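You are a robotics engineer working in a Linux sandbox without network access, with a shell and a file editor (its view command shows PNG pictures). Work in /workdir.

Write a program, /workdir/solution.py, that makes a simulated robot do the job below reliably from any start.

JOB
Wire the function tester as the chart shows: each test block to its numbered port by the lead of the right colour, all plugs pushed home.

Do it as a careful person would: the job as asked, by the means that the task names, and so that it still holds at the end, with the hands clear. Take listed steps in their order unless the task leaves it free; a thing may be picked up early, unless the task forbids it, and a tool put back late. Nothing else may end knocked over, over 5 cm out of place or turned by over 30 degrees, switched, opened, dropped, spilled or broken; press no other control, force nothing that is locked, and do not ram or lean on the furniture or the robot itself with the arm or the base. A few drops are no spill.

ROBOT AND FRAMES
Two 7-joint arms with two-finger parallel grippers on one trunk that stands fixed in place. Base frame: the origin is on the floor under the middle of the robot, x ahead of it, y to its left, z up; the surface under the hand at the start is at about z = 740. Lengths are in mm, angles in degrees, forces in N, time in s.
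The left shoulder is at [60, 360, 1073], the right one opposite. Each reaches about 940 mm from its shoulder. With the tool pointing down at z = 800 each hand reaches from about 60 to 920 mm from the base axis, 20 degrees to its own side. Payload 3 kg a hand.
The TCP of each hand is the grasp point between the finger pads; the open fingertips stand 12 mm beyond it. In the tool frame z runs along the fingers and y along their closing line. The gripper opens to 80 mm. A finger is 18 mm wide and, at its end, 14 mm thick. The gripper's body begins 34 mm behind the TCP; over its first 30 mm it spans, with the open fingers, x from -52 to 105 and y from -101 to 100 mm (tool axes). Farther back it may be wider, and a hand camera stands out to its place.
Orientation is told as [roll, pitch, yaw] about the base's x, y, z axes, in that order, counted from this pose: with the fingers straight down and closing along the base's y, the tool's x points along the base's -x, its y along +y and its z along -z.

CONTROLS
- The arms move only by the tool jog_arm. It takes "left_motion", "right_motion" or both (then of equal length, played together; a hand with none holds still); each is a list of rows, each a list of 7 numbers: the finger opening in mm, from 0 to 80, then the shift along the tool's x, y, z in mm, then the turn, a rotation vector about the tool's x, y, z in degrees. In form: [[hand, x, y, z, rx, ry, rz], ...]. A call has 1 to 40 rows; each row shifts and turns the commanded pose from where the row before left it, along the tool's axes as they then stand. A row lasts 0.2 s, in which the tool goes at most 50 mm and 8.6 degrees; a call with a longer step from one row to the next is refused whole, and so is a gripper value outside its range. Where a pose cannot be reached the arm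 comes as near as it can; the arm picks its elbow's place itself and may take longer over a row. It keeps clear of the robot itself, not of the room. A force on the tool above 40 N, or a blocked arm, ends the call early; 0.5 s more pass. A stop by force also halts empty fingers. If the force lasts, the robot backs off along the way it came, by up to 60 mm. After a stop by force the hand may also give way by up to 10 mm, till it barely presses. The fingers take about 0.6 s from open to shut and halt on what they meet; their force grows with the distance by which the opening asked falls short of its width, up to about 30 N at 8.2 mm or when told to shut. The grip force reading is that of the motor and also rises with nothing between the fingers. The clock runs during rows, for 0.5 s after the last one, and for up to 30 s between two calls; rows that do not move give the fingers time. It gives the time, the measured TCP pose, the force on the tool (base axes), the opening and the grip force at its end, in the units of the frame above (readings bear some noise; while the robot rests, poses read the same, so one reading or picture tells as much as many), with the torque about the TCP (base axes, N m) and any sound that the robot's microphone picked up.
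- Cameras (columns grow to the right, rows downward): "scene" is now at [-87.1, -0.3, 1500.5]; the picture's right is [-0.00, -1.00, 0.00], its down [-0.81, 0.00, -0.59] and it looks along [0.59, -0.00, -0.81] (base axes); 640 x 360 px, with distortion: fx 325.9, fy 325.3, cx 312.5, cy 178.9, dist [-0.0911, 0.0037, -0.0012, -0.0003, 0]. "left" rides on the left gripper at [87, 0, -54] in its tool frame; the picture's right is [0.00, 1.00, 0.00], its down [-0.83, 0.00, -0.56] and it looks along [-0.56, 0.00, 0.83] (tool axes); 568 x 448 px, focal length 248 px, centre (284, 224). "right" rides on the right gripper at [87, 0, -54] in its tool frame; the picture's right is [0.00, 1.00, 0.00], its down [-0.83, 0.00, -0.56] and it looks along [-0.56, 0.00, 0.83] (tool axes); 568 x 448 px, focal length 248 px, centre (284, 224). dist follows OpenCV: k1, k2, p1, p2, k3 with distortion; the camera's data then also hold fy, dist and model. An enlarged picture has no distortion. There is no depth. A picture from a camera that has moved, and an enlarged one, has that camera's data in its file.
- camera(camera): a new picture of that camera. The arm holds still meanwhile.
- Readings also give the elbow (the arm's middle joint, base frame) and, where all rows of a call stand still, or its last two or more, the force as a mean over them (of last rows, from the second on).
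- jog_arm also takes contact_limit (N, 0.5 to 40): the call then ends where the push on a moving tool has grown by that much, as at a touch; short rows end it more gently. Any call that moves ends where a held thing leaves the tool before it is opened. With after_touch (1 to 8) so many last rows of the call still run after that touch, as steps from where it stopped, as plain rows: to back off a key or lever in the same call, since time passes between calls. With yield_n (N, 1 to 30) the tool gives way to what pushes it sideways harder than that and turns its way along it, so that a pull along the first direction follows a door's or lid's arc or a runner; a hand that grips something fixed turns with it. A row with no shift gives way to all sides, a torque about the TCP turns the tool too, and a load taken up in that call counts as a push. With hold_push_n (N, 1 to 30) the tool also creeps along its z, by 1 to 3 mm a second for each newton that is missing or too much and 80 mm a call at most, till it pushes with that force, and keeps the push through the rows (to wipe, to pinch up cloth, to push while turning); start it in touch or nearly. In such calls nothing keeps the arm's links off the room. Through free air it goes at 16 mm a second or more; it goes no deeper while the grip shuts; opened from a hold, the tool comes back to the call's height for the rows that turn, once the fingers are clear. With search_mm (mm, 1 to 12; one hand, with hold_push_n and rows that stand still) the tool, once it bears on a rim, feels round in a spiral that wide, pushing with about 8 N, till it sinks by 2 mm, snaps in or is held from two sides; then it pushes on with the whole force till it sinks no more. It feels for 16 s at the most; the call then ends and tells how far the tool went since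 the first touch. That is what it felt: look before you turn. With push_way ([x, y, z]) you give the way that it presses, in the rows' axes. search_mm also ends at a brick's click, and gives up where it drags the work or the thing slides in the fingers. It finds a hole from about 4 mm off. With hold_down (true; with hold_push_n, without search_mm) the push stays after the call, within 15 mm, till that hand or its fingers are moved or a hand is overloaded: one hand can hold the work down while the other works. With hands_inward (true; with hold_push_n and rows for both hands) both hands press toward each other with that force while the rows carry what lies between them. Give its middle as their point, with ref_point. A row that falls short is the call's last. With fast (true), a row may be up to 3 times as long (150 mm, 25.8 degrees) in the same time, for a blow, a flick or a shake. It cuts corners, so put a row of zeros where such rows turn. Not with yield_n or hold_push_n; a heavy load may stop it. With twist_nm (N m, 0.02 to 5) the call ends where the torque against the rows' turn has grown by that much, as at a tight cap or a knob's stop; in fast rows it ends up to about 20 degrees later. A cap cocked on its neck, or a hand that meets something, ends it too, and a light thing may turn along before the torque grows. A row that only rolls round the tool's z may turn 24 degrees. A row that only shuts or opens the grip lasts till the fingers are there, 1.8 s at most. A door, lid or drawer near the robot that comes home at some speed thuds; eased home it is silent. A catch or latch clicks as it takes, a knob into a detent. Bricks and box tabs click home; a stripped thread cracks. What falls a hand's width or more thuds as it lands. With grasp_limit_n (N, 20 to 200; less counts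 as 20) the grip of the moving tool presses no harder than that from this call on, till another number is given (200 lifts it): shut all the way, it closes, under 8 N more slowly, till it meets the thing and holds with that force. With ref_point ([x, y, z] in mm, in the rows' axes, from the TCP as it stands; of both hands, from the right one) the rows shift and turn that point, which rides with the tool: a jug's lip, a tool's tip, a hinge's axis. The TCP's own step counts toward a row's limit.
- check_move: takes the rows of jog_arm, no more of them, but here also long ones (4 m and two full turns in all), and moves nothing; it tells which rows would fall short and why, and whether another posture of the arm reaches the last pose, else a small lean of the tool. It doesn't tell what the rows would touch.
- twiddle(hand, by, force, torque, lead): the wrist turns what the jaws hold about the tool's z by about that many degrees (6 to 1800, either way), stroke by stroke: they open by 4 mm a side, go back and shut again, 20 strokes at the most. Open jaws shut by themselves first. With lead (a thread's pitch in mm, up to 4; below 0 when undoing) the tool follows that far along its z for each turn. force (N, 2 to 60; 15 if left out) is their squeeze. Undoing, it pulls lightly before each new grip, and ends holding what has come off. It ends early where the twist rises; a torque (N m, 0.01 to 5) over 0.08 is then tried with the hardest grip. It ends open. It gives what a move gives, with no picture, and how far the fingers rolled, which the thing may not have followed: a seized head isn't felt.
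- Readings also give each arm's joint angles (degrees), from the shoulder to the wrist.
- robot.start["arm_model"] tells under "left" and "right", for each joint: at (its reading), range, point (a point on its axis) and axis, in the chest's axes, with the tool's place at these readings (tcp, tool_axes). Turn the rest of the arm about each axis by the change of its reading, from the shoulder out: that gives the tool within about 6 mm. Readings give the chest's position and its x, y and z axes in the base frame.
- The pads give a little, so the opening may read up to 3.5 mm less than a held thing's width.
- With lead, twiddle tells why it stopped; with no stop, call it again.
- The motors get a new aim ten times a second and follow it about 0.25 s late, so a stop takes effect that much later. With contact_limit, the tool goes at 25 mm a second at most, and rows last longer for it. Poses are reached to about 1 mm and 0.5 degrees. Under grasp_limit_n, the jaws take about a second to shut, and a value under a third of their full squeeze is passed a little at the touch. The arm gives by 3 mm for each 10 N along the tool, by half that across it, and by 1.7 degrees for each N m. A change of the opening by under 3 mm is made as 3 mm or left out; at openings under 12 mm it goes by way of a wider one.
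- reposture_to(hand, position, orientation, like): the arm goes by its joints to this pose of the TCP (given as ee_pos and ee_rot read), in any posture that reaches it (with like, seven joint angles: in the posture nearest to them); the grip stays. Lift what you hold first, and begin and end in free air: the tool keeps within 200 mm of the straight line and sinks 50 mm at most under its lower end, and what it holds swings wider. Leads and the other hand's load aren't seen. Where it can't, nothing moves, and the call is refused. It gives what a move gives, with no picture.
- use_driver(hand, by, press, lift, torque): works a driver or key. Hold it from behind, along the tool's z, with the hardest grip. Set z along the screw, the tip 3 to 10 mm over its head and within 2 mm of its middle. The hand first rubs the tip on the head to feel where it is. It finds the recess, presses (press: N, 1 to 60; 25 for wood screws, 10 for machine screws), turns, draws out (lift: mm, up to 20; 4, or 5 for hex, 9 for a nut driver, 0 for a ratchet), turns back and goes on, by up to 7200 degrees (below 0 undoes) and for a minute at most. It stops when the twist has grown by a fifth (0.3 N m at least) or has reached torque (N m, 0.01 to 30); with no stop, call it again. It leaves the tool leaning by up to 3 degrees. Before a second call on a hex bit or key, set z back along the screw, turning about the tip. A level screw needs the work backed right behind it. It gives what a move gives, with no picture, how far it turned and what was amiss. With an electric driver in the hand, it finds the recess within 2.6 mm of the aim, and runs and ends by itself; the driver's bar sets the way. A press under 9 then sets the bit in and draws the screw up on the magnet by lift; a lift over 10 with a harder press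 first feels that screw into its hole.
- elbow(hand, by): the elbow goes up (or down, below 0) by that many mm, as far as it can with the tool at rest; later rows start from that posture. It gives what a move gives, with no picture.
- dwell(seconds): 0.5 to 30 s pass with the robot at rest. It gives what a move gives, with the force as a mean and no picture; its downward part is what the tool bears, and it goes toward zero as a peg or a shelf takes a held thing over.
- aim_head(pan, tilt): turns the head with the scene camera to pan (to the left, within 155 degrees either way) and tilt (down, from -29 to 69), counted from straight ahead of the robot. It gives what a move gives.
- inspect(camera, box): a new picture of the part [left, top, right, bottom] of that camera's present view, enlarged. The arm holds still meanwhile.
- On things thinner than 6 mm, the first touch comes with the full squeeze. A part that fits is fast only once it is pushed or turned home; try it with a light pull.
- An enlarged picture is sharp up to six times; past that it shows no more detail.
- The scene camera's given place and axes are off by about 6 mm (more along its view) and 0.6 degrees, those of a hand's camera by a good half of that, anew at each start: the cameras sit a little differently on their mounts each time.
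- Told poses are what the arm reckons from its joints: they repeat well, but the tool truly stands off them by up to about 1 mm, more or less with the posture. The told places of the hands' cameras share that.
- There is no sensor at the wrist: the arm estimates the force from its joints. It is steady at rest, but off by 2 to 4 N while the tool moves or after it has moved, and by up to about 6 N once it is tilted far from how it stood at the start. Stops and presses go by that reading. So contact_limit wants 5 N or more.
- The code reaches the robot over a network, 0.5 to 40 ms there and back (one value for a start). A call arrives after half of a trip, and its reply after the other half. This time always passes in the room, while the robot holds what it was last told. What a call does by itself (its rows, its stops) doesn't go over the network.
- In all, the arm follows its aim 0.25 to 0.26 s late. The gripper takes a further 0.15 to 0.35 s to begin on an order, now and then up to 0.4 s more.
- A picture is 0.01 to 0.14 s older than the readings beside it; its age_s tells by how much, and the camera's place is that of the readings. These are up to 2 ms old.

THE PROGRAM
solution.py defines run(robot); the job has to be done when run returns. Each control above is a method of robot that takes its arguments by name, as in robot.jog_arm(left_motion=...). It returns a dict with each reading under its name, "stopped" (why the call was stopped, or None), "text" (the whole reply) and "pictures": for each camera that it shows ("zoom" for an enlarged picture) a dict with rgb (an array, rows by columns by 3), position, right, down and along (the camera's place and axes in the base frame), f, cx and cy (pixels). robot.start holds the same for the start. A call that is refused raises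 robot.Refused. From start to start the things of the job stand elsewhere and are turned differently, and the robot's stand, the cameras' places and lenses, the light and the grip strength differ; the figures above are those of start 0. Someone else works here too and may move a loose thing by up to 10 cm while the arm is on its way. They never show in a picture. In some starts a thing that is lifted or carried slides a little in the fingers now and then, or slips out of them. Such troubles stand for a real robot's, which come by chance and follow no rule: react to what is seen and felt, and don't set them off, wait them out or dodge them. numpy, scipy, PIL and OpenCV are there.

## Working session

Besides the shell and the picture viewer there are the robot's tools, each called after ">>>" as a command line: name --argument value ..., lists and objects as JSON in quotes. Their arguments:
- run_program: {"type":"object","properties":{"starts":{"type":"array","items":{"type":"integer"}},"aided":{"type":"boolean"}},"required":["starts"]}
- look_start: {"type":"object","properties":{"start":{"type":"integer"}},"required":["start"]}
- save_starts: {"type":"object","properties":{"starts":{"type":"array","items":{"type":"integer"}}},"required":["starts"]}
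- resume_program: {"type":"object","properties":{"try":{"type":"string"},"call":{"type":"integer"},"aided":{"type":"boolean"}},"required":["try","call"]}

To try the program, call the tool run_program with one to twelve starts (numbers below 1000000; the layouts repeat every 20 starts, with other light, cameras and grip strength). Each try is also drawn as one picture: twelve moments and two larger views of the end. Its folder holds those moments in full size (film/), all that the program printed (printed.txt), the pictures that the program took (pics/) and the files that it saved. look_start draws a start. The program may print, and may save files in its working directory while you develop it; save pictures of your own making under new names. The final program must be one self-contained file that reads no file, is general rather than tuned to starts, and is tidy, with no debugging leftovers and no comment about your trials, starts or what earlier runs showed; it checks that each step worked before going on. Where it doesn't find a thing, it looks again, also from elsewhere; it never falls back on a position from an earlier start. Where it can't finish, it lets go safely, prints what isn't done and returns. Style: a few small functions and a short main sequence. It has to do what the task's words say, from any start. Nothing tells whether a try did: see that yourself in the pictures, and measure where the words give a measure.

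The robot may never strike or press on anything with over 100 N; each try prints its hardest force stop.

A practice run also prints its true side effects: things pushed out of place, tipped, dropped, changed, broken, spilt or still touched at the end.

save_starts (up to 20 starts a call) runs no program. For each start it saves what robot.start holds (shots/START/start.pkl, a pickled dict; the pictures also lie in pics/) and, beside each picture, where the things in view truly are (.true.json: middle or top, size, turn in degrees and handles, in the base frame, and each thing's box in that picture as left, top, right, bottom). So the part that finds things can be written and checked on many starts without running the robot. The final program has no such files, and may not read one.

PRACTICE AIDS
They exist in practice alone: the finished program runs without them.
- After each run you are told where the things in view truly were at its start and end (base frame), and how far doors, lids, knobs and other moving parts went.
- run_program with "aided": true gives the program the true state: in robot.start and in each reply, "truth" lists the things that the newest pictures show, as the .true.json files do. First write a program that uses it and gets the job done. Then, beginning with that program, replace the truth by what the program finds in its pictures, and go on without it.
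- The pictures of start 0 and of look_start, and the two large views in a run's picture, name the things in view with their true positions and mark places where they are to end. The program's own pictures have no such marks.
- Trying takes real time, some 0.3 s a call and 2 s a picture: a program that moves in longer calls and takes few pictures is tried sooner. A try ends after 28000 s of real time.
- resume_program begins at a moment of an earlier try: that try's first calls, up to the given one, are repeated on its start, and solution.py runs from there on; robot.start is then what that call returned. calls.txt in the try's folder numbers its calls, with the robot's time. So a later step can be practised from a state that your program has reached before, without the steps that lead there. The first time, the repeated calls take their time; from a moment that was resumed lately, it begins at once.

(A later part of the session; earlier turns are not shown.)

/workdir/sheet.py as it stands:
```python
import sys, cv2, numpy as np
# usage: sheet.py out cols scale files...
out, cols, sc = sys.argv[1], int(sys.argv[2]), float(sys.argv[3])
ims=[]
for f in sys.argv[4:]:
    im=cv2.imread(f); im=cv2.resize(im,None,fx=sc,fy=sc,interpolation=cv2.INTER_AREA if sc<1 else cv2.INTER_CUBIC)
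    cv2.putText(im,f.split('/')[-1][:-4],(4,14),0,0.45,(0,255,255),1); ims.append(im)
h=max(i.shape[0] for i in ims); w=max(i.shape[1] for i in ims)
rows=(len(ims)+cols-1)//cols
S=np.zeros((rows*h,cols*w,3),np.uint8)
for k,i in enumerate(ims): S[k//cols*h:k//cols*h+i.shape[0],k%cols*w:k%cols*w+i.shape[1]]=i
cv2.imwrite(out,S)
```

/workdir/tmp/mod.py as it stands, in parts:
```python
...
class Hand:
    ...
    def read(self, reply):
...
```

```bash
cd /workdir && cat src/70_plan.py
```

```text
# ---------------------------------------------------------------- what to do next

@dataclass
class End:
    """A loose end of a lead: its plug if that shows, its cord from there on, and the socket that it is for."""
    colour: str
    plug: Plug
    course: np.ndarray
    socket: int


@dataclass
class Step:
    """Something that a hand can do with an end: from `pose` by way of `via` to `goal`."""
    cost: float
    action: object
    hand: Hand
    end: End
    opening: float
    pose: Pose
    via: Pose
    goal: Pose


@lru_cache
def hand_outline(opening):
    """Points on the fingers, the body and the camera of a hand, in its tool frame."""
    lines = []
    for x, y in product((-1, 1), repeat=2):
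        lines += [[(9 * x, y * opening / 2, 12), (9 * x, y * (opening / 2 + 14), 12), (11 * x, y * (opening / 2 + 26), -23)],
                  [(18 * x, 101 * y, -35), (32 * x, 101 * y, -95), (45 * x, 0, -113)],
                  [(-18, 16 * y, -35), (-52, 16 * y, -45), (-52, 16 * y, -81)],
                  [(32, 13 * y, -80), (73, 13 * y, -64), (92, 13 * y, -50), (105, 13 * y, -65)]]
        lines += [[(half * x, 0, z), (half * x, 101 * y, z)] for half, z in ((3, -35), (10, -35), (18, -35), (23, -55), (27, -75))]
    return np.vstack([np.linspace(a, b, int(np.linalg.norm(np.subtract(a, b)) / 9) + 2)
                      for line in lines for a, b in zip(line, line[1:])])


def over_table(point, heading, lean, clearance):
    """The pose over that point in which the fingertips clear the table by so much."""
    tip = 12 * np.cos(np.radians(lean)) + 9 * abs(np.sin(np.radians(lean)))
    return Pose(at_height(point, tip + clearance), heading, lean)


class Bench:
    """The fixture, the wiring that is asked for, and how far it has come."""

    def __init__(self, wall, wiring, blocks, ports):
        self.wall, self.wiring, self.seated, self.setbacks = wall, wiring, set(), []
        self.axes = np.column_stack([wall.right, wall.inward, UP])
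        self.boxes = [self.box(wall.sockets[ports].mean(0), 127, 0, 150, 103)]
        for socket in wall.sockets[blocks]:
            self.boxes += [self.box(socket, 39, 0, 62, 77), self.box(socket, 32, 10, 55, 106)]

    def box(self, point, half_width, near, far, height):
        return at_height(point, 0) @ self.axes + [[-half_width, near, -50], [half_width, far, height]]

    def room(self, pose, opening):
        """How far a hand in that pose stays from the fixture and the seated plugs."""
        boxes = np.array(self.boxes + [self.box(self.wall.sockets[s], 9, -40, 0, 48) for s in self.seated])
        points = ((pose.point + hand_outline(opening) @ pose.axes.T) @ self.axes)[:, None]
        return np.maximum(boxes[:, 0] - points, points - boxes[:, 1]).max(-1).min()

    def distrust(self, action, point):
        """An extra cost for doing again what has failed at that place."""
        return 0.6 * DISTRUST * sum(step.action is action and apart(step.pose.point, point) < 20 for step in self.setbacks)

    def loose(self):
        """The colours of the leads that are not yet plugged in at both ends, as one text."""
        return ', '.join(colour for colour, sockets in self.wiring.items() if not self.seated.issuperset(sockets))

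    def partner(self, end):
        """The socket of the lead's other end."""
        return sum(self.wiring[end.colour]) - end.socket

    def ends(self, table, colour):
        """The loose ends of that lead."""
        sockets = [socket for socket in self.wiring[colour] if socket not in self.seated]
        plugs = [plug for plug in table.plugs(colour) if self.wall.gap(plug.point) > 12
                 or all(apart(plug.point, self.wall.sockets[socket]) > 45 for socket in self.seated)][:len(sockets)]
        ends = [(plug, table.trace(colour, plug.point - (BODY / 2 + BOOT) * unit(plug.heading))) for plug in plugs]
        if len(ends) == 1 and len(sockets) == 2:
            ends.append((None, ends[0][1][::-1]))
        elif not ends and len(sockets) == 1 and table.own(colour).any():
            ends.append((None, table.trace(colour, self.wall.sockets[sum(self.wiring[colour]) - sockets[0]])[::-1]))
        ends.sort(key=lambda end: end[1][0] @ self.wall.right)
        return [End(colour, *end, socket) for end, socket in zip(ends, sockets)]

    def before(self, socket, gap, height):
        """A pose in front of that socket."""
        return Pose(at_height(self.wall.sockets[socket] - gap * self.wall.inward, height), self.wall.heading, GRIP_LEAN)

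    def seat(self, socket):
        """The pose of a hand that holds a plug which is home in that socket."""
        return self.before(socket, BODY / 2 + GRIP_BACK, SOCKET_HEIGHT + 8)


def grip_pose(plug, heading, clearance):
    return over_table(plug.point - GRIP_BACK * unit(heading), heading, GRIP_LEAN, clearance)


def plug_grip(table, clearances, plug, heading):
    """The pose that takes the plug: deep if the table is bare beside it, else over the cords; None if it is boxed in."""
    cords, plugs, _ = clearances
    ahead, middle = unit(plug.heading), plug.point - GRIP_BACK * unit(plug.heading)
    pads = at_height(middle, CORD / 2) + np.linspace(-22, 22, 12)[:, None] * unit(plug.heading + 90)
    spine = plug.point + np.linspace(-24, 8, 17)[:, None] * ahead + 5 * UP
    if table.at(cords, spine).min() < 1 or table.at(plugs, pads + 5 * UP).min() < 12:
        return None
    return grip_pose(plug, heading, 1.5 if table.at(cords, pads).min() > 11 else CORD + 1)


def plugging_steps(bench, table, clearances, end, hand):
    """The way to carry the plug to its socket, if it can be taken as it lies."""
    pose = end.plug and plug_grip(table, clearances, end.plug, hand.turned(end.plug.heading, end.plug.point))
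    if pose and abs(pose.heading) < 200 and bench.room(pose, GRIP_OPENING) > 3:
        seat = bench.seat(end.socket)
        cost = (hand.strain(seat.point) + hand.strain(pose.point) + 0.5 * apart(seat.point, end.course[-1])
                + bench.distrust(plug_in, pose.point))
        yield Step(cost, plug_in, hand, end, GRIP_OPENING, pose, bench.before(end.socket, 90, CARRY), seat)


def cord_places(end):
    """Places along the cord: their distance from the plug's boot, the point and the heading toward the plug."""
    for i in range(3, min(45, len(end.course) - 10), 2):
        yield 5.0 * i, end.course[i], heading_of(end.course[i - 3] - end.course[i + 3])


def best_pinch(bench, table, clearances, end, hand, flip):
    """The best way to take the cord, with the camera toward the plug or (flip) away from it.

    Near the wall the hand only has room if the fingers close at a skew to the cord.
    """
    ways = []
    for length, point, heading in cord_places(end):
        cost = 0.6 * abs(length - 30) + lack(80, length) + hand.strain(point) + bench.distrust(lay_out, point)
        for skew, lean in product((0, 25, -25, 40, -40, 50, -50, 60, -60), (0, 9, -9)):
            pose = over_table(point, hand.turned(heading + skew + flip, point), lean, PINCH_CLEARANCE)
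            to_wall = unit(heading + skew) @ bench.wall.inward
            if abs(pose.heading) < 235 and bench.wall.gap(point) > 30:
                ways.append((cost + 0.7 * abs(skew) + abs(lean) + 20 * to_wall, pose, skew, length))
    for cost, pose, skew, length in sorted(ways, key=lambda way: way[0]):
        cos, sin, _ = unit(abs(skew))
        opening = round(2 * (7 + 9 * sin) / cos)
        pads = at_height(pose.point, CORD / 2) + np.linspace(-1, 1, 15)[:, None] * (opening / 2 + 7) * unit(pose.heading + 90)
        cords, plugs, own = (table.at(clearance, pads) for clearance in clearances)
        if cords.min() > 11.5 and plugs.min() > 16 and own[[0, -1]].min() > 10.5 and bench.room(pose, opening) > 3:
            return cost, opening, pose, pose.heading - skew, length


def free_place(bench, table, clearances, end, heading, length):
    """Where to put down a cord, held that far from its boot, so that the plug lies free with that heading.

    The cord behind the hand is to be drawn rather than pushed, and is to keep off the other plugs.
    """
    cords, plugs, _ = clearances
    places = table.sheet.points[::8, ::8].reshape(-1, 3)
    holds = places - (length + BODY / 2 + BOOT) * unit(heading)
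    moved = apart(places, end.plug.point if end.plug else end.course[0])
    behind = end.course[int(length / 5):][:40]
    pads = places[:, None] + np.linspace(-25, 25, 6)[:, None] * unit(heading + 90)
    inside = ndimage.distance_transform_edt(np.pad(table.valid, 1))[1:-1, 1:-1]
    cost = 0.4 * moved + 10 * lack(moved, 45) + 4 * lack(table.at(cords, pads).min(1), 18)
    cost += 1.5 * lack(apart(holds, behind[-1]), apart(behind[0], behind[-1]) - 10)
    cost += 3 * lack(table.at(plugs, np.linspace(holds, behind[-1], 8)[1:5]).min(0), 25)
    for points, from_plugs in ((places, 45), (holds, 25)):
        cost += 10 * (lack(table.at(plugs, points), from_plugs) + lack(table.at(inside, points), 45)
                      + lack(bench.wall.gap(points), 160 if bench.seated else 135))
    if bench.partner(end) in bench.seated:
        boot = bench.wall.sockets[bench.partner(end)] - (BODY + BOOT) * bench.wall.inward
        cost += 50 * lack(5 * len(end.course) - length - 85, np.maximum(apart(holds, boot), apart(places - 60 * unit(heading), boot)))
    return holds[cost.argmin()]


def laying_steps(bench, table, clearances, end, hand):
    """Ways to carry the end by its cord to a free place, and lay it there along the wall."""
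    wanted = bench.wall.heading + 90 * np.sign(bench.partner(end) - end.socket)
    for flip in (0, 180):
        pinch = best_pinch(bench, table, clearances, end, hand, flip)
        if pinch:
            cost, opening, pose, square, length = pinch
            heading = square + np.clip(wrap(wanted + flip - square), -50, 50)
            trail = length + BODY / 2 + BOOT
            goal = over_table(free_place(bench, table, clearances, end, heading - flip, length), heading, 0, 4)
            via = goal.shifted(max(trail - 60, 0) * unit(heading - flip)).at_height(max(CARRY, 30 + 0.8 * trail))
            yield Step(cost + max(abs(heading) - 180, 0), lay_out, hand, end, opening, pose, via, goal)


def raking_steps(bench, table, clearances, end, hand):
    """Ways to set the shut fingers down between the wall and the cord, and draw it out."""
    for length, point, heading in cord_places(end):
        draw = 85 - bench.wall.gap(point)
        if draw < 15 or abs(unit(heading) @ bench.wall.inward) > 0.6:
            continue
        path = point - np.linspace(-18, draw + 10, 12)[:, None] * bench.wall.inward
        clutter = sum(lack(table.at(clearance, path), 22).mean() for clearance in clearances[:2])
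        cost = 120 + 0.3 * abs(length - 90) + 10 * clutter + hand.strain(point) + bench.distrust(rake, point)
        for behind, (turn, lean) in product((14, 9, 6, 3), ((180, -10), (180, -20), (180, -28), (0, 35), (0, 44))):
            pose = over_table(point + behind * bench.wall.inward, hand.turned(bench.wall.heading + turn, point), lean, PINCH_CLEARANCE)
            if behind >= 14 - 0.25 * abs(lean) - 6 * (turn == 0) and bench.room(pose, 0) > 1.5:
                goal = pose.shifted(-(draw + behind) * bench.wall.inward)
                yield Step(cost + 8 * max(9 - behind, 0) + abs(lean), rake, hand, end, 0, pose, goal, goal)
                break


def queue(bench, table, leads):
    """The leads in the order in which to wire them: one that is begun, then the uppermost and nearest to the wall."""
    def place(colour):
        course = max((end.course for end in leads[colour]), key=len)
        covered = len(table.lying_on(course) & set(leads) - {colour})
        return bench.wall.gap(course).mean() + 80 * covered - 1000 * bool(bench.seated & set(bench.wiring[colour]))
    return [leads[colour] for colour in sorted(leads, key=place)]


def next_step(bench, table, hands):
    """First clear the foot of the wall; then wire lead after lead, freeing a plug only where it cannot be taken."""
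    leads = {colour: ends for colour in COLOURS if (ends := bench.ends(table, colour))}
    clearances = {colour: table.clearances(colour) for colour in leads}
    cramped = [end for ends in leads.values() for end in ends
               if not end.plug or bench.room(grip_pose(end.plug, end.plug.heading, 1.5), GRIP_OPENING) <= 3]
    freeing = (laying_steps, raking_steps)
    stages = [(cramped, freeing), *product(queue(bench, table, leads), ((plugging_steps,), freeing))]
    for most in DISTRUST * np.array([1, 2, 3, 5, np.inf]):
        for ends, kinds in stages:
            steps = [step for end, kind, hand in product(ends, kinds, hands)
                     for step in kind(bench, table, clearances[end.colour], end, hand) if step.cost < most]
            for step in sorted(steps, key=lambda step: step.cost)[:12]:
                if step.hand.reaches(step.pose.at_height(150), step.pose, step.via, step.goal):
                    return step
```

```bash
cd /workdir && cat src/80_steps.py src/90_main.py; cat x_dev.py sm.py
```

```text
# ---------------------------------------------------------------- the steps

def look_down(step, wall):
    """Bring the hand over its pose; the map of what lies there now."""
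    step.hand.opening = float(step.opening)
    step.hand.go(step.pose.at_height(150), step.pose.at_height(CARRY))
    picture = step.hand.camera.look()
    sheet = plan_sheet(at_height(step.pose.point, CORD / 2), step.pose.heading, (120, 120))
    return Map(sheet, *picture.sample(sheet.points), picture.position, wall)


def check_hold(hand, widths):
    if not widths[0] < hand.width < widths[1]:
        raise Failed(f'the {hand.side} hand does not hold what it should')


def let_go(hand, opening):
    """Open a little, and wide once the fingers are over the plugs, so that no cord stays between them."""
    hand.grip(opening)
    hand.move(hand.pose.shifted(25 * UP), step=15)
    hand.grip(80)
    hand.move(hand.pose.at_height(150), step=20)


def put_down(hand, pose, opening):
    """Set what the hand may hold down in that pose, and let go."""
    if hand.width > 1 and apart(hand.pose.point, pose.point) > 5:
        hand.move(hand.pose.at_height(CARRY), pose.at_height(CARRY), contact_limit=GENTLE)
    if hand.width > 1:
        hand.move(hand.pose.at_height(pose.point[2] - TABLE + 1), contact_limit=GENTLE)
    let_go(hand, opening)


def take_aim(bench, hand, end):
    """Look at the plug in the hand; the pose that holds it level, with its pin a little before its socket."""
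    check_hold(hand, PLUG_WIDTHS)
    hand.camera.look()
    picture = hand.camera.zoom(hand.pose.point + np.array(list(product((-20, 42), (-15, 15), (-8, 25)))) @ hand.axes.T)
    root, level = fit_held(picture, hand.pose, 45 * (hand.width > THICK + 2))
    for more in (0, 2, -2, 4, -4, 6):
        seat = Pose(bench.wall.sockets[end.socket], bench.wall.heading, level + more)
        seat = seat.shifted(-seat.axes @ root)
        if 0 < seat.lean < 60 and seat.point[2] > TABLE + 28 and bench.room(seat, THICK) > 0.5 and hand.reaches(seat):
            return seat.shifted(-(PIN + 12) * bench.wall.inward)
    raise Failed(f'the {end.colour} plug sits askew in the fingers')


def press(hand, wall, way):
    """Push toward the wall till the plug stands firm; tells whether it was heard to snap in."""
    ahead = [0.0, *map(float, 2 * hand.axes.T @ wall.inward), 0.0, 0.0, 0.0]
    return 'snap' in hand.jog([ahead] * (way // 2), contact_limit=PUSH)['text']


def push_home(bench, step):
    """Push the plug into its socket; where the pin meets the rim, draw back, look again and aim a little beside."""
    hand, wall = step.hand, bench.wall
    for aside, up in ((0, 0), (0, -2.5), (0, 2.5), (3.5, 0), (-3.5, 0)):
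        ready = take_aim(bench, hand, step.end).shifted(aside * wall.right + up * UP)
        hand.ease(ready)
        hand.settle(ready)
        check_hold(hand, PLUG_WIDTHS)
        if press(hand, wall, 40):
            return
        hand.move(hand.pose.shifted((wall.gap(hand.pose.point) - wall.gap(ready.point)) * wall.inward), step=10)
        hand.ease(step.via)
    raise Failed(f'the {step.end.colour} plug did not snap in')


def plug_in(bench, step):
    """Take the plug, carry it before its socket and push it home."""
    hand, colour = step.hand, step.end.colour
    view = look_down(step, bench.wall)
    plugs = [plug for plug in view.plugs(colour)
             if apart(plug.point, step.end.plug.point) < 15 and abs(wrap(plug.heading - step.pose.heading)) < 30]
    pose = plugs and plug_grip(view, view.clearances(colour), plugs[0], step.pose.heading + wrap(plugs[0].heading - step.pose.heading))
    if not pose or bench.room(pose, GRIP_OPENING) < 0:
        raise Failed(f'the {colour} plug does not lie free where it was seen')
    hand.lower(pose)
    hand.grip(0)
    try:
        check_hold(hand, PLUG_WIDTHS)
        hand.ease(pose.at_height(CARRY), step.via)
        pose = bench.before(step.end.socket, 110, pose.point[2] - TABLE)
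        push_home(bench, step)
    except Failed:
        put_down(hand, pose, GRIP_OPENING)
        raise
    bench.seated.add(step.end.socket)
    let_go(hand, GRIP_OPENING)


def lay_out(bench, step):
    """Take the cord near its plug, and lay that end down where the plug can be taken."""
    hand = step.hand
    middle = look_down(step, bench.wall).cord_across(step.end.colour, step.pose.point, step.pose.heading + 90)
    pose = over_table(middle, step.pose.heading, step.pose.lean, PINCH_CLEARANCE)
    if bench.room(pose, step.opening) < 1:
        pose = step.pose
    hand.lower(pose)
    hand.grip(0)
    try:
        check_hold(hand, CORD_WIDTHS)
        hand.ease(pose.at_height(CARRY), step.via)
        check_hold(hand, CORD_WIDTHS)
    except Failed:
        put_down(hand, pose, step.opening)
        raise
    hand.move(step.goal, contact_limit=GENTLE)
    let_go(hand, 24)


def rake(bench, step):
    """Draw the cord away from the wall with the shut fingers."""
    hand = step.hand
    hand.opening = 0.0
    hand.go(step.pose.at_height(150), step.pose.at_height(CARRY))
    hand.lower(step.pose)
    hand.ease(step.goal)
    hand.move(step.goal.shifted(4 * bench.wall.inward).at_height(CARRY), step=15)


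def press_again(bench, hand, socket):
    """Take a seated plug and push it once more, as a tug on its cord may have drawn it out a little."""
    seat = bench.seat(socket)
    hand.opening = float(GRIP_OPENING)
    hand.go(seat.at_height(150), seat.at_height(CARRY))
    hand.ease(seat)
    hand.grip(0)
    try:
        check_hold(hand, PLUG_WIDTHS)
        press(hand, bench.wall, 24)
    finally:
        let_go(hand, GRIP_OPENING)


# ---------------------------------------------------------------- the job

def read_bench(head, hands):
    """Read the chart and measure the fixture; if that fails, again with the head at other angles."""
    for pan, tilt in HEAD_VIEWS:
        head.robot.aim_head(pan=pan, tilt=tilt)
        head.look()
        try:
            wall = find_wall(head)
            wiring, blocks, ports = read_wiring(head, wall)
            return Bench(calibrate(head, hands, wall, blocks, ports), wiring, blocks, ports)
        except Failed as reason:
            print(f'Looking again: {reason}.')
    raise Failed('the chart or the sockets cannot be made out, so no lead is plugged in')


def find_step(bench, head, hands):
    """The next step, or None if all plugs are in; if none is found, again with the head at other angles."""
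    for pan, tilt in HEAD_VIEWS:
        head.robot.aim_head(pan=pan, tilt=tilt)
        table = survey(head, hands, bench.wall)
        bench.seated -= table.empty(bench.wall.sockets)
        if not bench.loose():
            return None
        if step := next_step(bench, table, hands):
            return step
    raise Failed(f'no hand can get at what is still loose ({bench.loose()})')


def wire(bench, head, hands):
    """Step after step, till all plugs are seen to be in."""
    for _ in range(MOST_STEPS):
        step = find_step(bench, head, hands)
        if step is None:
            return
        try:
            step.action(bench, step)
        except Failed as reason:
            print(f'Trying otherwise: {reason}.')
            bench.setbacks.append(step)
        step.hand.park()
    raise Failed(f'after many tries some leads are still loose ({bench.loose()})')


def press_all(bench, hands):
    for hand in hands:
        for socket, place in enumerate(bench.wall.sockets):
            if hand is min(hands, key=lambda hand: hand.strain(place)):
                try:
                    press_again(bench, hand, socket)
                except Failed as reason:
                    print(f'A plug was not pushed a second time: {reason}.')
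        hand.park()


def run(robot):
    head, hands = Camera(robot, 'scene'), [Hand(robot, side) for side in SIDES]
    for hand in hands:
        hand.park()
    try:
        bench = read_bench(head, hands)
        wire(bench, head, hands)
        press_all(bench, hands)
        wire(bench, head, hands)
        print('All leads are plugged in as the chart shows.')
    except Failed as reason:
        print(f'Not done: {reason}.')

# ======== development hooks
import pickle, time, builtins
np.set_printoptions(precision=1, suppress=True, linewidth=220)
LOG = open('log.txt', 'w')
def log(*a): builtins.print(*a, file=LOG, flush=True)
def print(*a): log('>>>', *a); builtins.print(*a) if 'ot done' in a[0] or 'All' in a[0] else None
def save(name, rgb): cv2.imwrite(name + '.jpg', np.uint8(np.clip(rgb, 0, 255))[:, :, ::-1], [1, 92])
S = dict(n=0, calls=0)
_jog = Hand.jog
def held(hand, r):
    ps = [t for t in r.get('truth', []) if t['name'].endswith(' plug') and np.linalg.norm(np.array(t['centre']) - hand.pose.point) < 30]
    if not ps or hand.opening > 0: return ''
    t = min(ps, key=lambda t: np.linalg.norm(np.array(t['centre']) - hand.pose.point)); d = np.array(t['centre']) - hand.pose.point
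    return f"HELD {t['name'][0]} {d @ unit(hand.pose.heading):.1f} {d @ unit(hand.pose.heading + 90):.1f} {d[2]:.1f} t{t['tilt']}"
def jog(self, rows, **o):
    r = _jog(self, rows, **o)
    extra = [l for l in r['text'].split('\n') if any(k in l for k in ('heard', 'first touch', 'search', 'felt'))]
    log(f"   {r['clock']:.0f}s", self.side[0], len(rows), {k: v for k, v in o.items() if k != 'push_way'} or '', self.pose.point - [0, 0, TABLE], round(self.pose.heading), round(self.pose.lean), 'w', self.width, 'F', self.force, self.joints.astype(int), (r['stopped'] or '').replace('the force on the tool ', '')[:60], *extra, held(self, r))
    return r
Hand.jog = jog
_reaches = Hand.reaches
def reaches(self, *poses):
    rows = [row for row, _ in self.route(poses, 150.0, 30.0)]
    ok = _reaches(self, *poses)
    if not ok: log('  unreach', self.side, poses[1].point, round(poses[1].heading), poses[1].lean, poses[-1].point, round(poses[-1].heading), self.robot.check_move(**{f'{self.side}_motion': rows})['text'][:260])
    return ok
Hand.reaches = reaches
_init = Map.__init__
def init(self, sheet, rgb, valid, eye, wall):
    _init(self, sheet, rgb, valid, eye, wall)
    if rgb.shape[1] < 200:
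        pal = np.array([[255,40,40],[255,230,0],[0,200,0],[40,90,255],[255,255,255],[70,70,70]])
        save(f"h{S['n']:02d}", cv2.resize(np.hstack([rgb, np.float32(pal[self.labels])]), None, fx=2, fy=2))
Map.__init__ = init
_next = next_step
def next_step(bench, table, hands):
    S['n'] += 1; t = time.time(); im = np.uint8(table.rgb).copy()
    pickle.dump(dict(rgb=im.copy(), valid=np.packbits(table.valid), eye=table.eye, sockets=bench.wall.sockets, seated=set(bench.seated), origin=table.sheet.origin), open(f"m{S['n']:02d}.pkl", 'wb'))
    step = _next(bench, table, hands)
    if not step: save(f"m{S['n']:02d}", im); log('NOSTEP', S['n']); return
    S['c'] = step.end.colour
    P = lambda p: tuple(int(v) for v in table.sheet.pixel(p))
    for pose, c in ((step.pose, (255, 0, 255)), (step.goal, (0, 255, 255))):
        w = (step.opening / 2 + 14) * pose.axes[:, 1]
        cv2.line(im, P(pose.point - w), P(pose.point + w), c, 2); cv2.line(im, P(pose.point), P(pose.point + 15 * unit(pose.heading)), c, 1)
    cv2.putText(im, f"{S['n']} {step.action.__name__} {step.end.colour}", (90, 370), 0, 0.9, (255, 255, 0), 2)
    save(f"m{S['n']:02d}", im)
    log(f"STEP {S['n']}", step.action.__name__, step.end.colour, step.end.socket, step.hand.side, 'cost', round(step.cost), 'open', step.opening, step.pose.point - [0, 0, TABLE], round(step.pose.heading), step.pose.lean, '->', step.goal.point - [0, 0, TABLE], round(step.goal.heading), 'gap', round(bench.wall.gap(step.pose.point)), f'{time.time() - t:.1f}s')
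    return step
_survey = survey
def survey(head, hands, wall):
    t = _survey(head, hands, wall); save('end', t.rgb)
    tr = head.robot.camera(camera='scene').get('truth', []) if 'truth' in head.robot.start else []
    g = {int(apart(wall.sockets, p['centre']).argmin()): round(float(wall.gap(np.array(p['centre']))), 1) for p in tr if p['name'].endswith(' plug') and abs(p['centre'][2] - 780) < 3 and wall.gap(np.array(p['centre'])) < 25}
    log('  empty', sorted(t.empty(wall.sockets)), 'GAPS', dict(sorted(g.items()))); return t
_fit = fit_held
def fit_held(picture, pose, roll):
    root, level = _fit(picture, pose, roll); w = pose.axes @ root; pitch = pose.lean - level; c, s, _ = unit(pitch)
    S['f'] = S.get('f', 0) + 1; im = picture.rgb.copy(); cv2.circle(im, tuple(int(v) for v in picture.project(pose.point + w)), 4, (255, 0, 255), -1)
    save(f"f{S['n']:02d}_{S['f']:02d}", im)
    log(f"  FIT {S['c'][0]} {w @ unit(pose.heading) - 13.5 * c:.1f} {w[2] - 13.5 * s:.1f} t{90 + pitch:.1f} roll {roll}"); return root, level
_pa = press_again
def press_again(bench, hand, socket):
    log('PRESS', socket); _pa(bench, hand, socket)
import sys,re
# one line per run: steps with their troubles
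for d in sys.argv[1:]:
    out=[]
    for s in open(f'/workdir/runs/{d}/log.txt').read().split('STEP ')[1:]:
        h=s.split('\n')[0].split(); t=f"{h[0]}:{h[1][0].upper()}{h[2][0]}{h[3]}{h[4][0]}"
        n=s.count("{'contact_limit': 23}")
        if h[1]=='plug_in' and re.search(r'19\.9\]',s.split('\n')[0]): t+='s'
        if n>1: t+=f'x{n}'
        if 'pop' in s: t+='*POP'
        if 'thud' in s: t+='*THUD'
        if 'passed its limit' in s: t+='*40N'
        m=re.search(r'>>> Trying otherwise: (.*)',s)
        if m:
            w=m.group(1); t+='!'+('stop' if 'did not get' in w else 'hold' if 'not hold' in w else 'held' if 'held back' in w else 'askew' if 'askew' in w else 'snap' if 'snap' in w else 'gone' if 'no longer' in w else 'free' if 'lie free' in w else w)
        out.append(t)
    print(d,' '.join(out)); print()
```

```bash
cd /workdir && python3 - <<'E'
s=open('sm.py').read()
s=s.replace(".read().split('STEP ')[1:]:",".read().split('\\nSTEP ')[1:]:\n        s=s.split('\\nPRESS')[0]")
open('sm.py','w').write(s)
E
python3 sm.py 018_start200 018_start202 018_start207 018_start209 018_start211 018_start215 018_start216 018_start219; cat ms.sh stp.sh
```

```text
018_start200 1:Lr4r 2:Lg5r 3:Lg8r 4:Lr0l 5:Ry3r 6:Ly3r 7:Ly2r 8:Py2lx3 9:Lr0l 10:Py3lx5 11:Pg8l 12:Pg5ls 13:Pw7ls 14:Pw9r 15:Pr4rs 16:Pr0l 17:Pb6l 18:Pb1r

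018_start202 1:Lr4r 2:Ly3r 3:Ry2l!held 4:Ly2r 5:Pr4l 6:Pr0ls 7:Py2l 8:Py3r 9:Pw7rs*40N!hold 10:Lw9r!gone 11:Lw9r!gone 12:Lw9r!gone 13:Lw9r!gone 14:Rw9r!held 15:Rw9r!held 16:Lw9r 17:Lw9r!gone 18:Lw9r!gone 19:Lw9r!gone 20:Lw9r!gone 21:Lw9r!gone 22:Lw9r!gone 23:Lw9r 24:Lw9r!gone 25:Lw9r 26:Lw9r!gone 27:Lw9r!gone 28:Lw9r!gone 29:Lw9r 30:Lw9r!gone 31:Lw9r 32:Lw9r!gone 33:Lw9r!gone 34:Lw9r!gone 35:Lw9r!gone 36:Lw9r!gone 37:Lw9r!gone 38:Lw9r!gone 39:Lw7r 40:Lw9r!gone 41:Lw9r!gone 42:Lw9r!gone 43:Pg5rsx5!snap 44:Lg5l 45:Rw9r!held 46:Rw9r!held 47:Lw9r!gone 48:Lw9r!gone 49:Lw9r!gone 50:Lw9r!gone 51:Lw9r!gone 52:Lw9r!gone 53:Rw9r!held 54:Rw9r!held 55:Rw9r!held 56:Lw9r 57:Pg5r*THUD*40N!askew 58:Lw7r!hold 59:Lw7r!hold 60:Lw7r 61:Lw7l 62:Pw7rs 63:Pw9r!held 64:Pw9r!held 65:Lw9l 66:Lw9l 67:Pw9rx3 68:Pg5r 69:Pg8r 70:Pb6l

018_start207 1:Lr4r 2:Ly3r 3:Ly2l 4:Py2lx3 5:Py3rs 6:Pr4r 7:Lr0l!held 8:Lr0l 9:Lr0l 10:Pr0l 11:Pw9rs 12:Lw7r 13:Pw7ls 14:Pg8r 15:Pg5ls 16:Pb6r!free 17:Pb1l 18:Pb6r

018_start209 1:Lr0l 2:Ly3r 3:Ly2l 4:Lr4r 5:Py2l 6:Py3rs 7:Pr4r 8:Lr0l 9:Lr0l 10:Pr0l 11:Pw7rs 12:Pw9rs 13:Pg5r 14:Pg8ls 15:Pb6l 16:Pb1l

018_start211 1:Lb6r 2:Lr0l 3:Lw9r 4:Ly3r 5:Ly2l 6:Lr4l 7:Pw7ls*40N!hold 8:Pr4l 9:Lr0r 10:Lr0r 11:Pr0l 12:Lg5l 13:Pg8rs 14:Pg5ls 15:Py2r 16:Ly3l!gone 17:Ly3l!gone 18:Ly3l!gone 19:Ly3l!gone 20:Pw9r 21:Py3rs 22:Lw7l*40N 23:Pw7l 24:Lb6r!held 25:Lb6r 26:Pb6rs 27:Pb1ls

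018_start215 1:Lr4r 2:Ly3r 3:Ly2l 4:Rr0l!held 5:Lr0l*THUD 6:Py2l 7:Lr0l!hold 8:Lr0r 9:Py3l 10:Pr4r 11:Pr0lx3 12:Pb6l 13:Lb1l 14:Pb1ls 15:Pw7rs*THUD*40N!hold 16:Pw9rsx3 17:Pw7ls*POP!held 18:Lb1l 19:Pb1ls 20:Pw7ls*POP 21:Pb1l 22:Pg5l 23:Pg8l

018_start216 1:Lw9r 2:Lw7l 3:Lw7r!gone 4:Lw7r 5:Lw7l 6:Ly2l 7:Ly3l 8:Rr4r 9:Lr4r 10:Lr0l 11:Pr0ls 12:Pg5ls 13:Pg8r 14:Lr4r 15:Pr4rs 16:Pb1l 17:Pb6r 18:Py3rs 19:Py2ls 20:Pw7ls*THUD!hold 21:Pw9r

018_start219 1:Lr0l 2:Lr4l 3:Ry2l 4:Ly2l 5:Ly3l 6:Py2ls 7:Lr0l 8:Py3rs 9:Lg5l 10:Pg8r 11:Lg5r*POP!held 12:Pr4r!free 13:Pw7l 14:Lw9r 15:Lg5r 16:Pw9r*POP 17:Lw7r!gone 18:Lw7l 19:Pw7l 20:Pr0l 21:Pr4rs 22:Pb6r!free 23:Pb1l 24:Pb6r

#!/bin/bash
# ms.sh rundir first last [scale cols]
cd /workdir; f=""; for i in $(seq -w $(printf %02d $2) $(printf %02d $3)); do [ -f runs/$1/m$i.jpg ] && f="$f runs/$1/m$i.jpg"; done; [ $3 -ge 90 ] && f="$f runs/$1/end.jpg"; python3 sheet.py tmp/a.png ${5:-3} ${4:-0.5} $f
#!/bin/bash
# stp.sh rundir steps...
d=$1; shift; for n in "$@"; do awk -v n=$n '/^STEP/{p=($2==n)} p' /workdir/runs/$d/log.txt | sed -e 's/{.contact_limit.: \([0-9]*\)}/c\1/' -e "s/  */ /g" -e 's/stopped in row/stop/' | cut -c1-${W:-210}; done
```

```bash
cd /workdir && ./ms.sh 018_start202 9 12 0.7 2 && ./stp.sh 018_start202 9 10
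```

```text
STEP 9 plug_in white 7 right cost 206 open 28 [365.4 205. 19.9] 89 15.0 -> [ 505.8 -119. 48. ] 0 gap 157 0.4s
 370s r 18 [ 370.8 -145. 229.8] -37 8 w 27.5 F [-1.1 -0.3 0. ] [ 28 -21 9 158 -6 41 -101] 
 374s r 18 [363.1 206.3 90.7] 89 15 w 27.5 F [-0.2 -0.2 -1.3] [ 31 37 28 115 -23 20 -194] 
 376s r 1 c7 [363.7 200.9 64.5] 93 15 w 27.5 F [-0.7 -1.7 0.8] [ 28 41 30 114 -29 19 -196] 
 378s r 2 c7 [364.9 202.5 24.3] 93 15 w 27.5 F [-0.2 -0.7 0.5] [ 31 46 27 111 -32 16 -194] 
 379s r 3 c7 [364.8 202.2 19.7] 93 15 w 27.5 F [-0.1 -1.2 0.6] [ 31 46 26 111 -32 16 -194] 
 380s r 3 [364.6 201.9 19.3] 93 15 w 5.5 F [-0.9 -2.4 -0.6] [ 31 46 26 111 -32 16 -194] stop 1 (right hand): passed its limit at 40 N (the HELD w 23.3 3.3 0.7 t106
 381s r 1 c7 [364.4 202.2 21.9] 94 15 w 5.5 F [-0.4 -1.9 -0.5] [ 31 46 26 111 -32 16 -194] HELD w 23.1 4.0 0.1 t105
 383s r 3 [364.3 202.1 21.8] 94 15 w 28.6 F [-0.4 -1.4 -0.7] [ 31 46 26 111 -32 16 -194] 
 384s r 2 [364.8 202.2 46. ] 94 15 w 28.6 F [-1.3 -0.7 -1.4] [ 29 43 29 113 -31 18 -194] 
 385s r 3 [364.8 202. 47.1] 94 15 w 80.0 F [-1. -1.1 -1. ] [ 29 43 29 113 -31 18 -194] 
 387s r 6 [364.6 202.3 149.5] 94 15 w 80.0 F [ 0.5 0.5 -0.7] [ 18 33 42 116 -27 28 -197] 
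>>> Trying otherwise: the right hand does not hold what it should.
 391s r 18 [ 371.5 -180.6 237.1] -47 7 w 80.0 F [-0.7 0.8 -0.7] [ 7 -28 27 160 8 44 -106] 
 395s r 17 [ 378.6 -541.1 319. ] -180 0 w 80.0 F [-1.9 0.3 -1.3] [-44 -32 13 151 8 60 -36] 
 empty [1, 5, 6, 7, 8, 9] GAPS {0: 14.8, 2: 14.8, 3: 14.8, 4: 14.8}
STEP 10 lay_out white 9 right cost 72 open 14 [ 489.4 -515.1 13. ] -56 0 -> [ 358.9 -492.8 16. ] -90 gap 33 1.0s
 403s r 18 [ 488.8 -514.8 90.6] -56 0 w 14.3 F [-1.2 0.1 0. ] [ 10 14 -27 145 17 23 -157] 
>>> Trying otherwise: the white cord is no longer there.
 404s r 2 [ 489.3 -514.6 149.6] -56 0 w 14.3 F [-0.7 0.7 -0.9] [ 14 3 -33 145 4 31 -147] 
 408s r 16 [ 380.2 -540. 321.4] -180 0 w 14.3 F [ 0.9 1.1 -1.5] [-10 -33 -18 151 -11 61 -19] 
 empty [1, 5, 6, 7, 8, 9] GAPS {0: 14.8, 2: 14.8, 3: 14.8, 4: 14.8}
```

View /workdir/tmp/a.png

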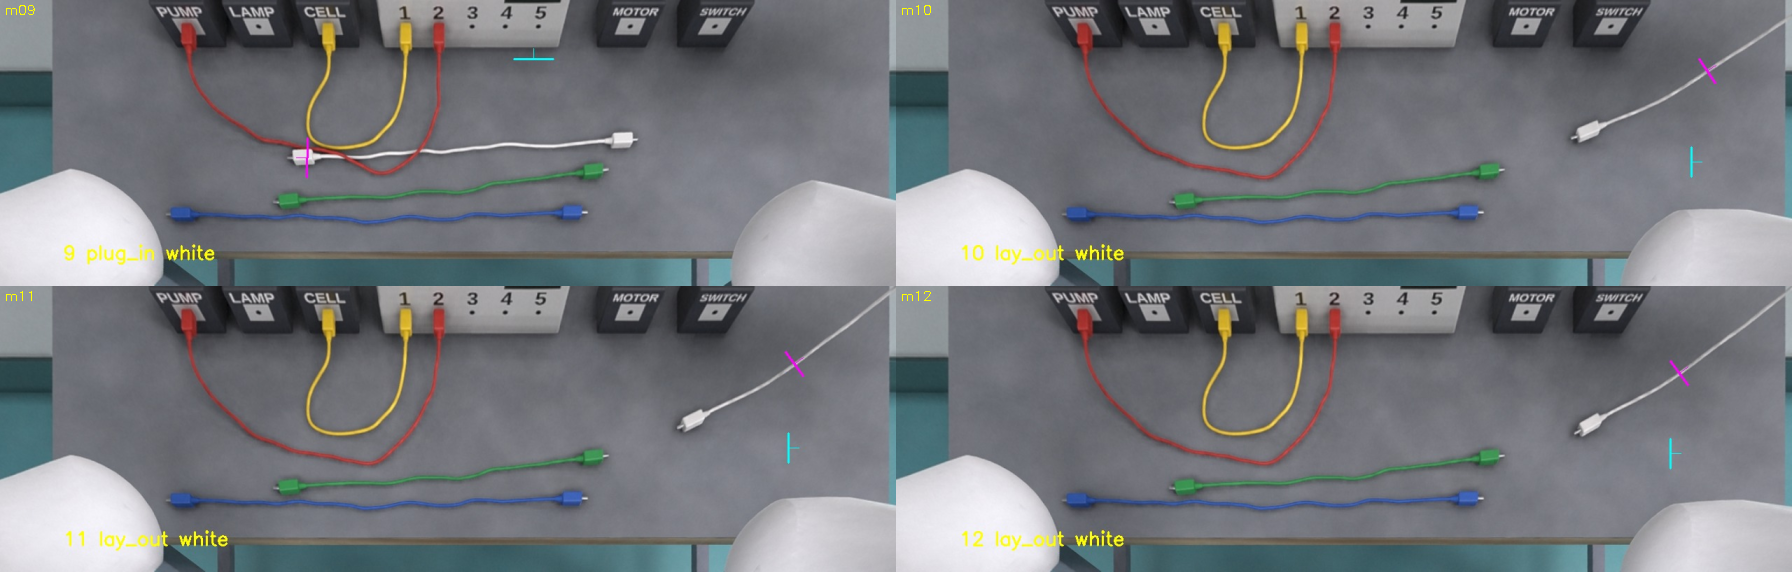

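```bash
cd /workdir && ls runs/018_start202 | head -30; ls runs/018_start202/pics | sed -n 1,200p | tr '\n' ' ' | cut -c1-3000; grep -n "" runs/018_start202/calls.txt | awk 'NR>=255 && NR<=300' | cut -c1-140
```

```text
calls.txt
end.jpg
f05_01.jpg
f06_02.jpg
f07_03.jpg
f08_04.jpg
f43_05.jpg
f43_06.jpg
f43_07.jpg
f43_08.jpg
f43_09.jpg
f57_10.jpg
f62_11.jpg
f67_12.jpg
f67_13.jpg
f67_14.jpg
f68_15.jpg
f69_16.jpg
f70_17.jpg
film
film.png
h01.jpg
h02.jpg
h04.jpg
h05.jpg
h06.jpg
h07.jpg
h08.jpg
h09.jpg
h10.jpg
000_left.json 000_left.png 000_right.json 000_right.png 000_scene.json 000_scene.png 005_scene.json 005_scene.png 006_zoom.json 006_zoom.png 007_zoom.json 007_zoom.png 008_zoom.json 008_zoom.png 009_zoom.json 009_zoom.png 010_zoom.json 010_zoom.png 011_zoom.json 011_zoom.png 012_zoom.json 012_zoom.png 013_zoom.json 013_zoom.png 015_left.json 015_left.png 017_left.json 017_left.png 020_left.json 020_left.png 022_left.json 022_left.png 024_left.json 024_left.png 027_left.json 027_left.png 034_right.json 034_right.png 037_right.json 037_right.png 039_right.json 039_right.png 041_right.json 041_right.png 044_right.json 044_right.png 046_right.json 046_right.png 052_scene.json 052_scene.png 053_zoom.json 053_zoom.png 054_zoom.json 054_zoom.png 055_zoom.json 055_zoom.png 056_scene.json 056_scene.png 059_right.json 059_right.png 080_scene.json 080_scene.png 081_zoom.json 081_zoom.png 082_zoom.json 082_zoom.png 083_zoom.json 083_zoom.png 084_scene.json 084_scene.png 087_right.json 087_right.png 1014_scene.json 1014_scene.png 1015_zoom.json 1015_zoom.png 1016_zoom.json 1016_zoom.png 1017_zoom.json 1017_zoom.png 1018_scene.json 1018_scene.png 1022_right.json 1022_right.png 1029_right.json 1029_right.png 1030_zoom.json 1030_zoom.png 1040_scene.json 1040_scene.png 1041_zoom.json 1041_zoom.png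 1042_zoom.json 1042_zoom.png 1043_zoom.json 1043_zoom.png 1044_scene.json 1044_scene.png 1048_right.json 1048_right.png 1060_scene.json 1060_scene.png 1061_zoom.json 1061_zoom.png 1062_zoom.json 1062_zoom.png 1063_zoom.json 1063_zoom.png 1064_scene.json 1064_scene.png 1068_right.json 1068_right.png 106_scene.json 106_scene.png 107_zoom.json 107_zoom.png 1080_scene.json 1080_scene.png 1081_zoom.json 1081_zoom.png 1082_zoom.json 1082_zoom.png 1083_zoom.json 1083_zoom.png 1084_scene.json 1084_scene.png 1088_right.json 1088_right.png 108_zoom.json 108_zoom.png 109_zoom.json 109_zoom.png 1102_scene.json 1102_scene.png 1103_zoom.json 1103_zoom.png 1104_zoom.json 1104_zoom.png 1105_zoom.json 1105_zoom.png 1106_scene.json 1106_scene.png 110_scene.json 110_scene.png 1110_left.json 1110_left.png 1124_scene.json 1124_scene.png 1125_zoom.json 1125_zoom.png 1126_zoom.json 1126_zoom.png 1127_zoom.json 1127_zoom.png 1128_scene.json 1128_scene.png 1132_right.json 1132_right.png 1139_right.json 1139_right.png 1140_zoom.json 1140_zoom.png 1151_scene.json 1151_scene.png 1152_zoom.json 1152_zoom.png 1153_zoom.json 1153_zoom.png 1154_zoom.json 1154_zoom.png 1155_scene.json 1155_scene.png 1159_right.json 1159_right.png 1167_scene.json 1167_scene.png 1168_zoom.json 1168_zoom.png 1169_zoom.json 1169_zoom.png 1170_zoom.json 1170_zoom.png 1171_scene.json 1171_scene.png 1175_right.json 1175_right.png 1183_scene.json 1183_scene.png 1184_zoom.json 1184_zoom.png 1185_zoom.json 1185_zoom.png 1186_zoom.json 1186_zoom.png 1187_scene.json 1187_scene.png 1193_left.json 1193_left.png 1208_scene.json 1208_scene.png 
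255:255 395.1 s jog_arm
256:256 396.7 s reposture_to
257:257 397.8 s aim_head
258:258 397.8 s camera
259:259 397.8 s inspect
260:260 397.9 s inspect
261:261 397.9 s inspect
262:262 398.2 s camera
263:263 398.7 s check_move
264:264 402.8 s jog_arm
265:265 402.8 s camera
266:266 403.8 s jog_arm
267:267 407.5 s jog_arm
268:268 408.5 s aim_head
269:269 408.5 s camera
270:270 408.6 s inspect
271:271 408.6 s inspect
272:272 408.6 s inspect
273:273 408.9 s camera
274:274 409.4 s check_move
275:275 413.7 s jog_arm
276:276 413.7 s camera
277:277 414.7 s jog_arm
278:278 418.5 s jog_arm
279:279 419.5 s aim_head
280:280 419.5 s camera
281:281 419.6 s inspect
282:282 419.6 s inspect
283:283 419.6 s inspect
284:284 419.9 s camera
285:285 420.4 s check_move
286:286 424.5 s jog_arm
287:287 424.6 s camera
288:288 425.5 s jog_arm
289:289 429.2 s jog_arm
290:290 430.2 s aim_head
291:291 430.3 s camera
292:292 430.3 s inspect
293:293 430.3 s inspect
294:294 430.4 s inspect
295:295 430.7 s camera
296:296 431.2 s check_move
297:297 435.0 s jog_arm
298:298 435.0 s camera
299:299 435.9 s jog_arm
300:300 439.1 s jog_arm
```

```bash
cd /workdir && ls runs/018_start202/pics | grep -E '^2[3-7][0-9]_.*png' | tr '\n' ' '; cd runs/018_start202; python3 ../../sheet.py ../../tmp/a.png 3 1.0 pics/24?_right.png pics/265_right.png pics/276_right.png pics/258_scene.png h09.jpg; ls pics/24*; cat pics/24?_right.true.json 2>/dev/null | head -5
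```

```text
241_scene.png 242_zoom.png 243_zoom.png 244_zoom.png 245_scene.png 248_right.png 256_right.png 257_zoom.png 269_scene.png 270_zoom.png 271_zoom.png 272_zoom.png 273_scene.png 277_right.png pics/241_scene.json
pics/241_scene.png
pics/242_zoom.json
pics/242_zoom.png
pics/243_zoom.json
pics/243_zoom.png
pics/244_zoom.json
pics/244_zoom.png
pics/245_scene.json
pics/245_scene.png
pics/248_right.json
pics/248_right.png[ WARN:0@0.015] global loadsave.cpp:275 findDecoder imread_('pics/265_right.png'): can't open/read file: check file path/integrity
Traceback (most recent call last):
  File "/workdir/runs/018_start202/../../sheet.py", line 6, in <module>
    im=cv2.imread(f); im=cv2.resize(im,None,fx=sc,fy=sc,interpolation=cv2.INTER_AREA if sc<1 else cv2.INTER_CUBIC)
                         ~~~~~~~~~~^^^^^^^^^^^^^^^^^^^^^^^^^^^^^^^^^^^^^^^^^^^^^^^^^^^^^^^^^^^^^^^^^^^^^^^^^^^^^^^
cv2.error: OpenCV(4.12.0) /io/opencv/modules/imgproc/src/resize.cpp:4208: error: (-215:Assertion failed) !ssize.empty() in function 'resize'
```

View /workdir/tmp/a.png

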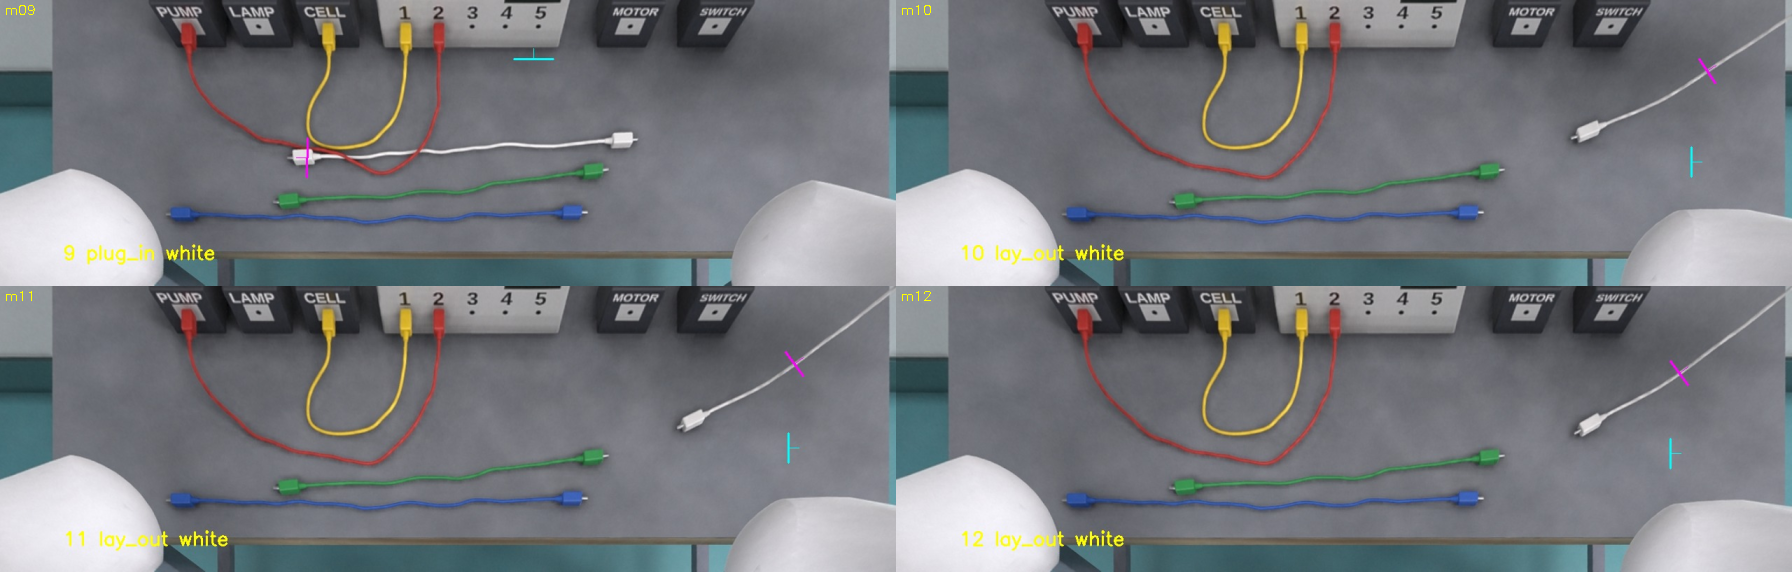

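```bash
cd /workdir/runs/018_start202; ls pics | grep -E '^(2[7-9][0-9]|30[0-9])_(right|scene).png' | tr '\n' ' '; python3 ../../sheet.py ../../tmp/a.png 3 1.0 pics/277_right.png $(ls pics/2[89]?_right.png | head -2) $(ls pics/2[89]?_scene.png | head -1) h09.jpg h10.jpg
```

```text
273_scene.png 277_right.png 292_scene.png 296_scene.png 299_right.png 303_scene.png 307_scene.png 
```

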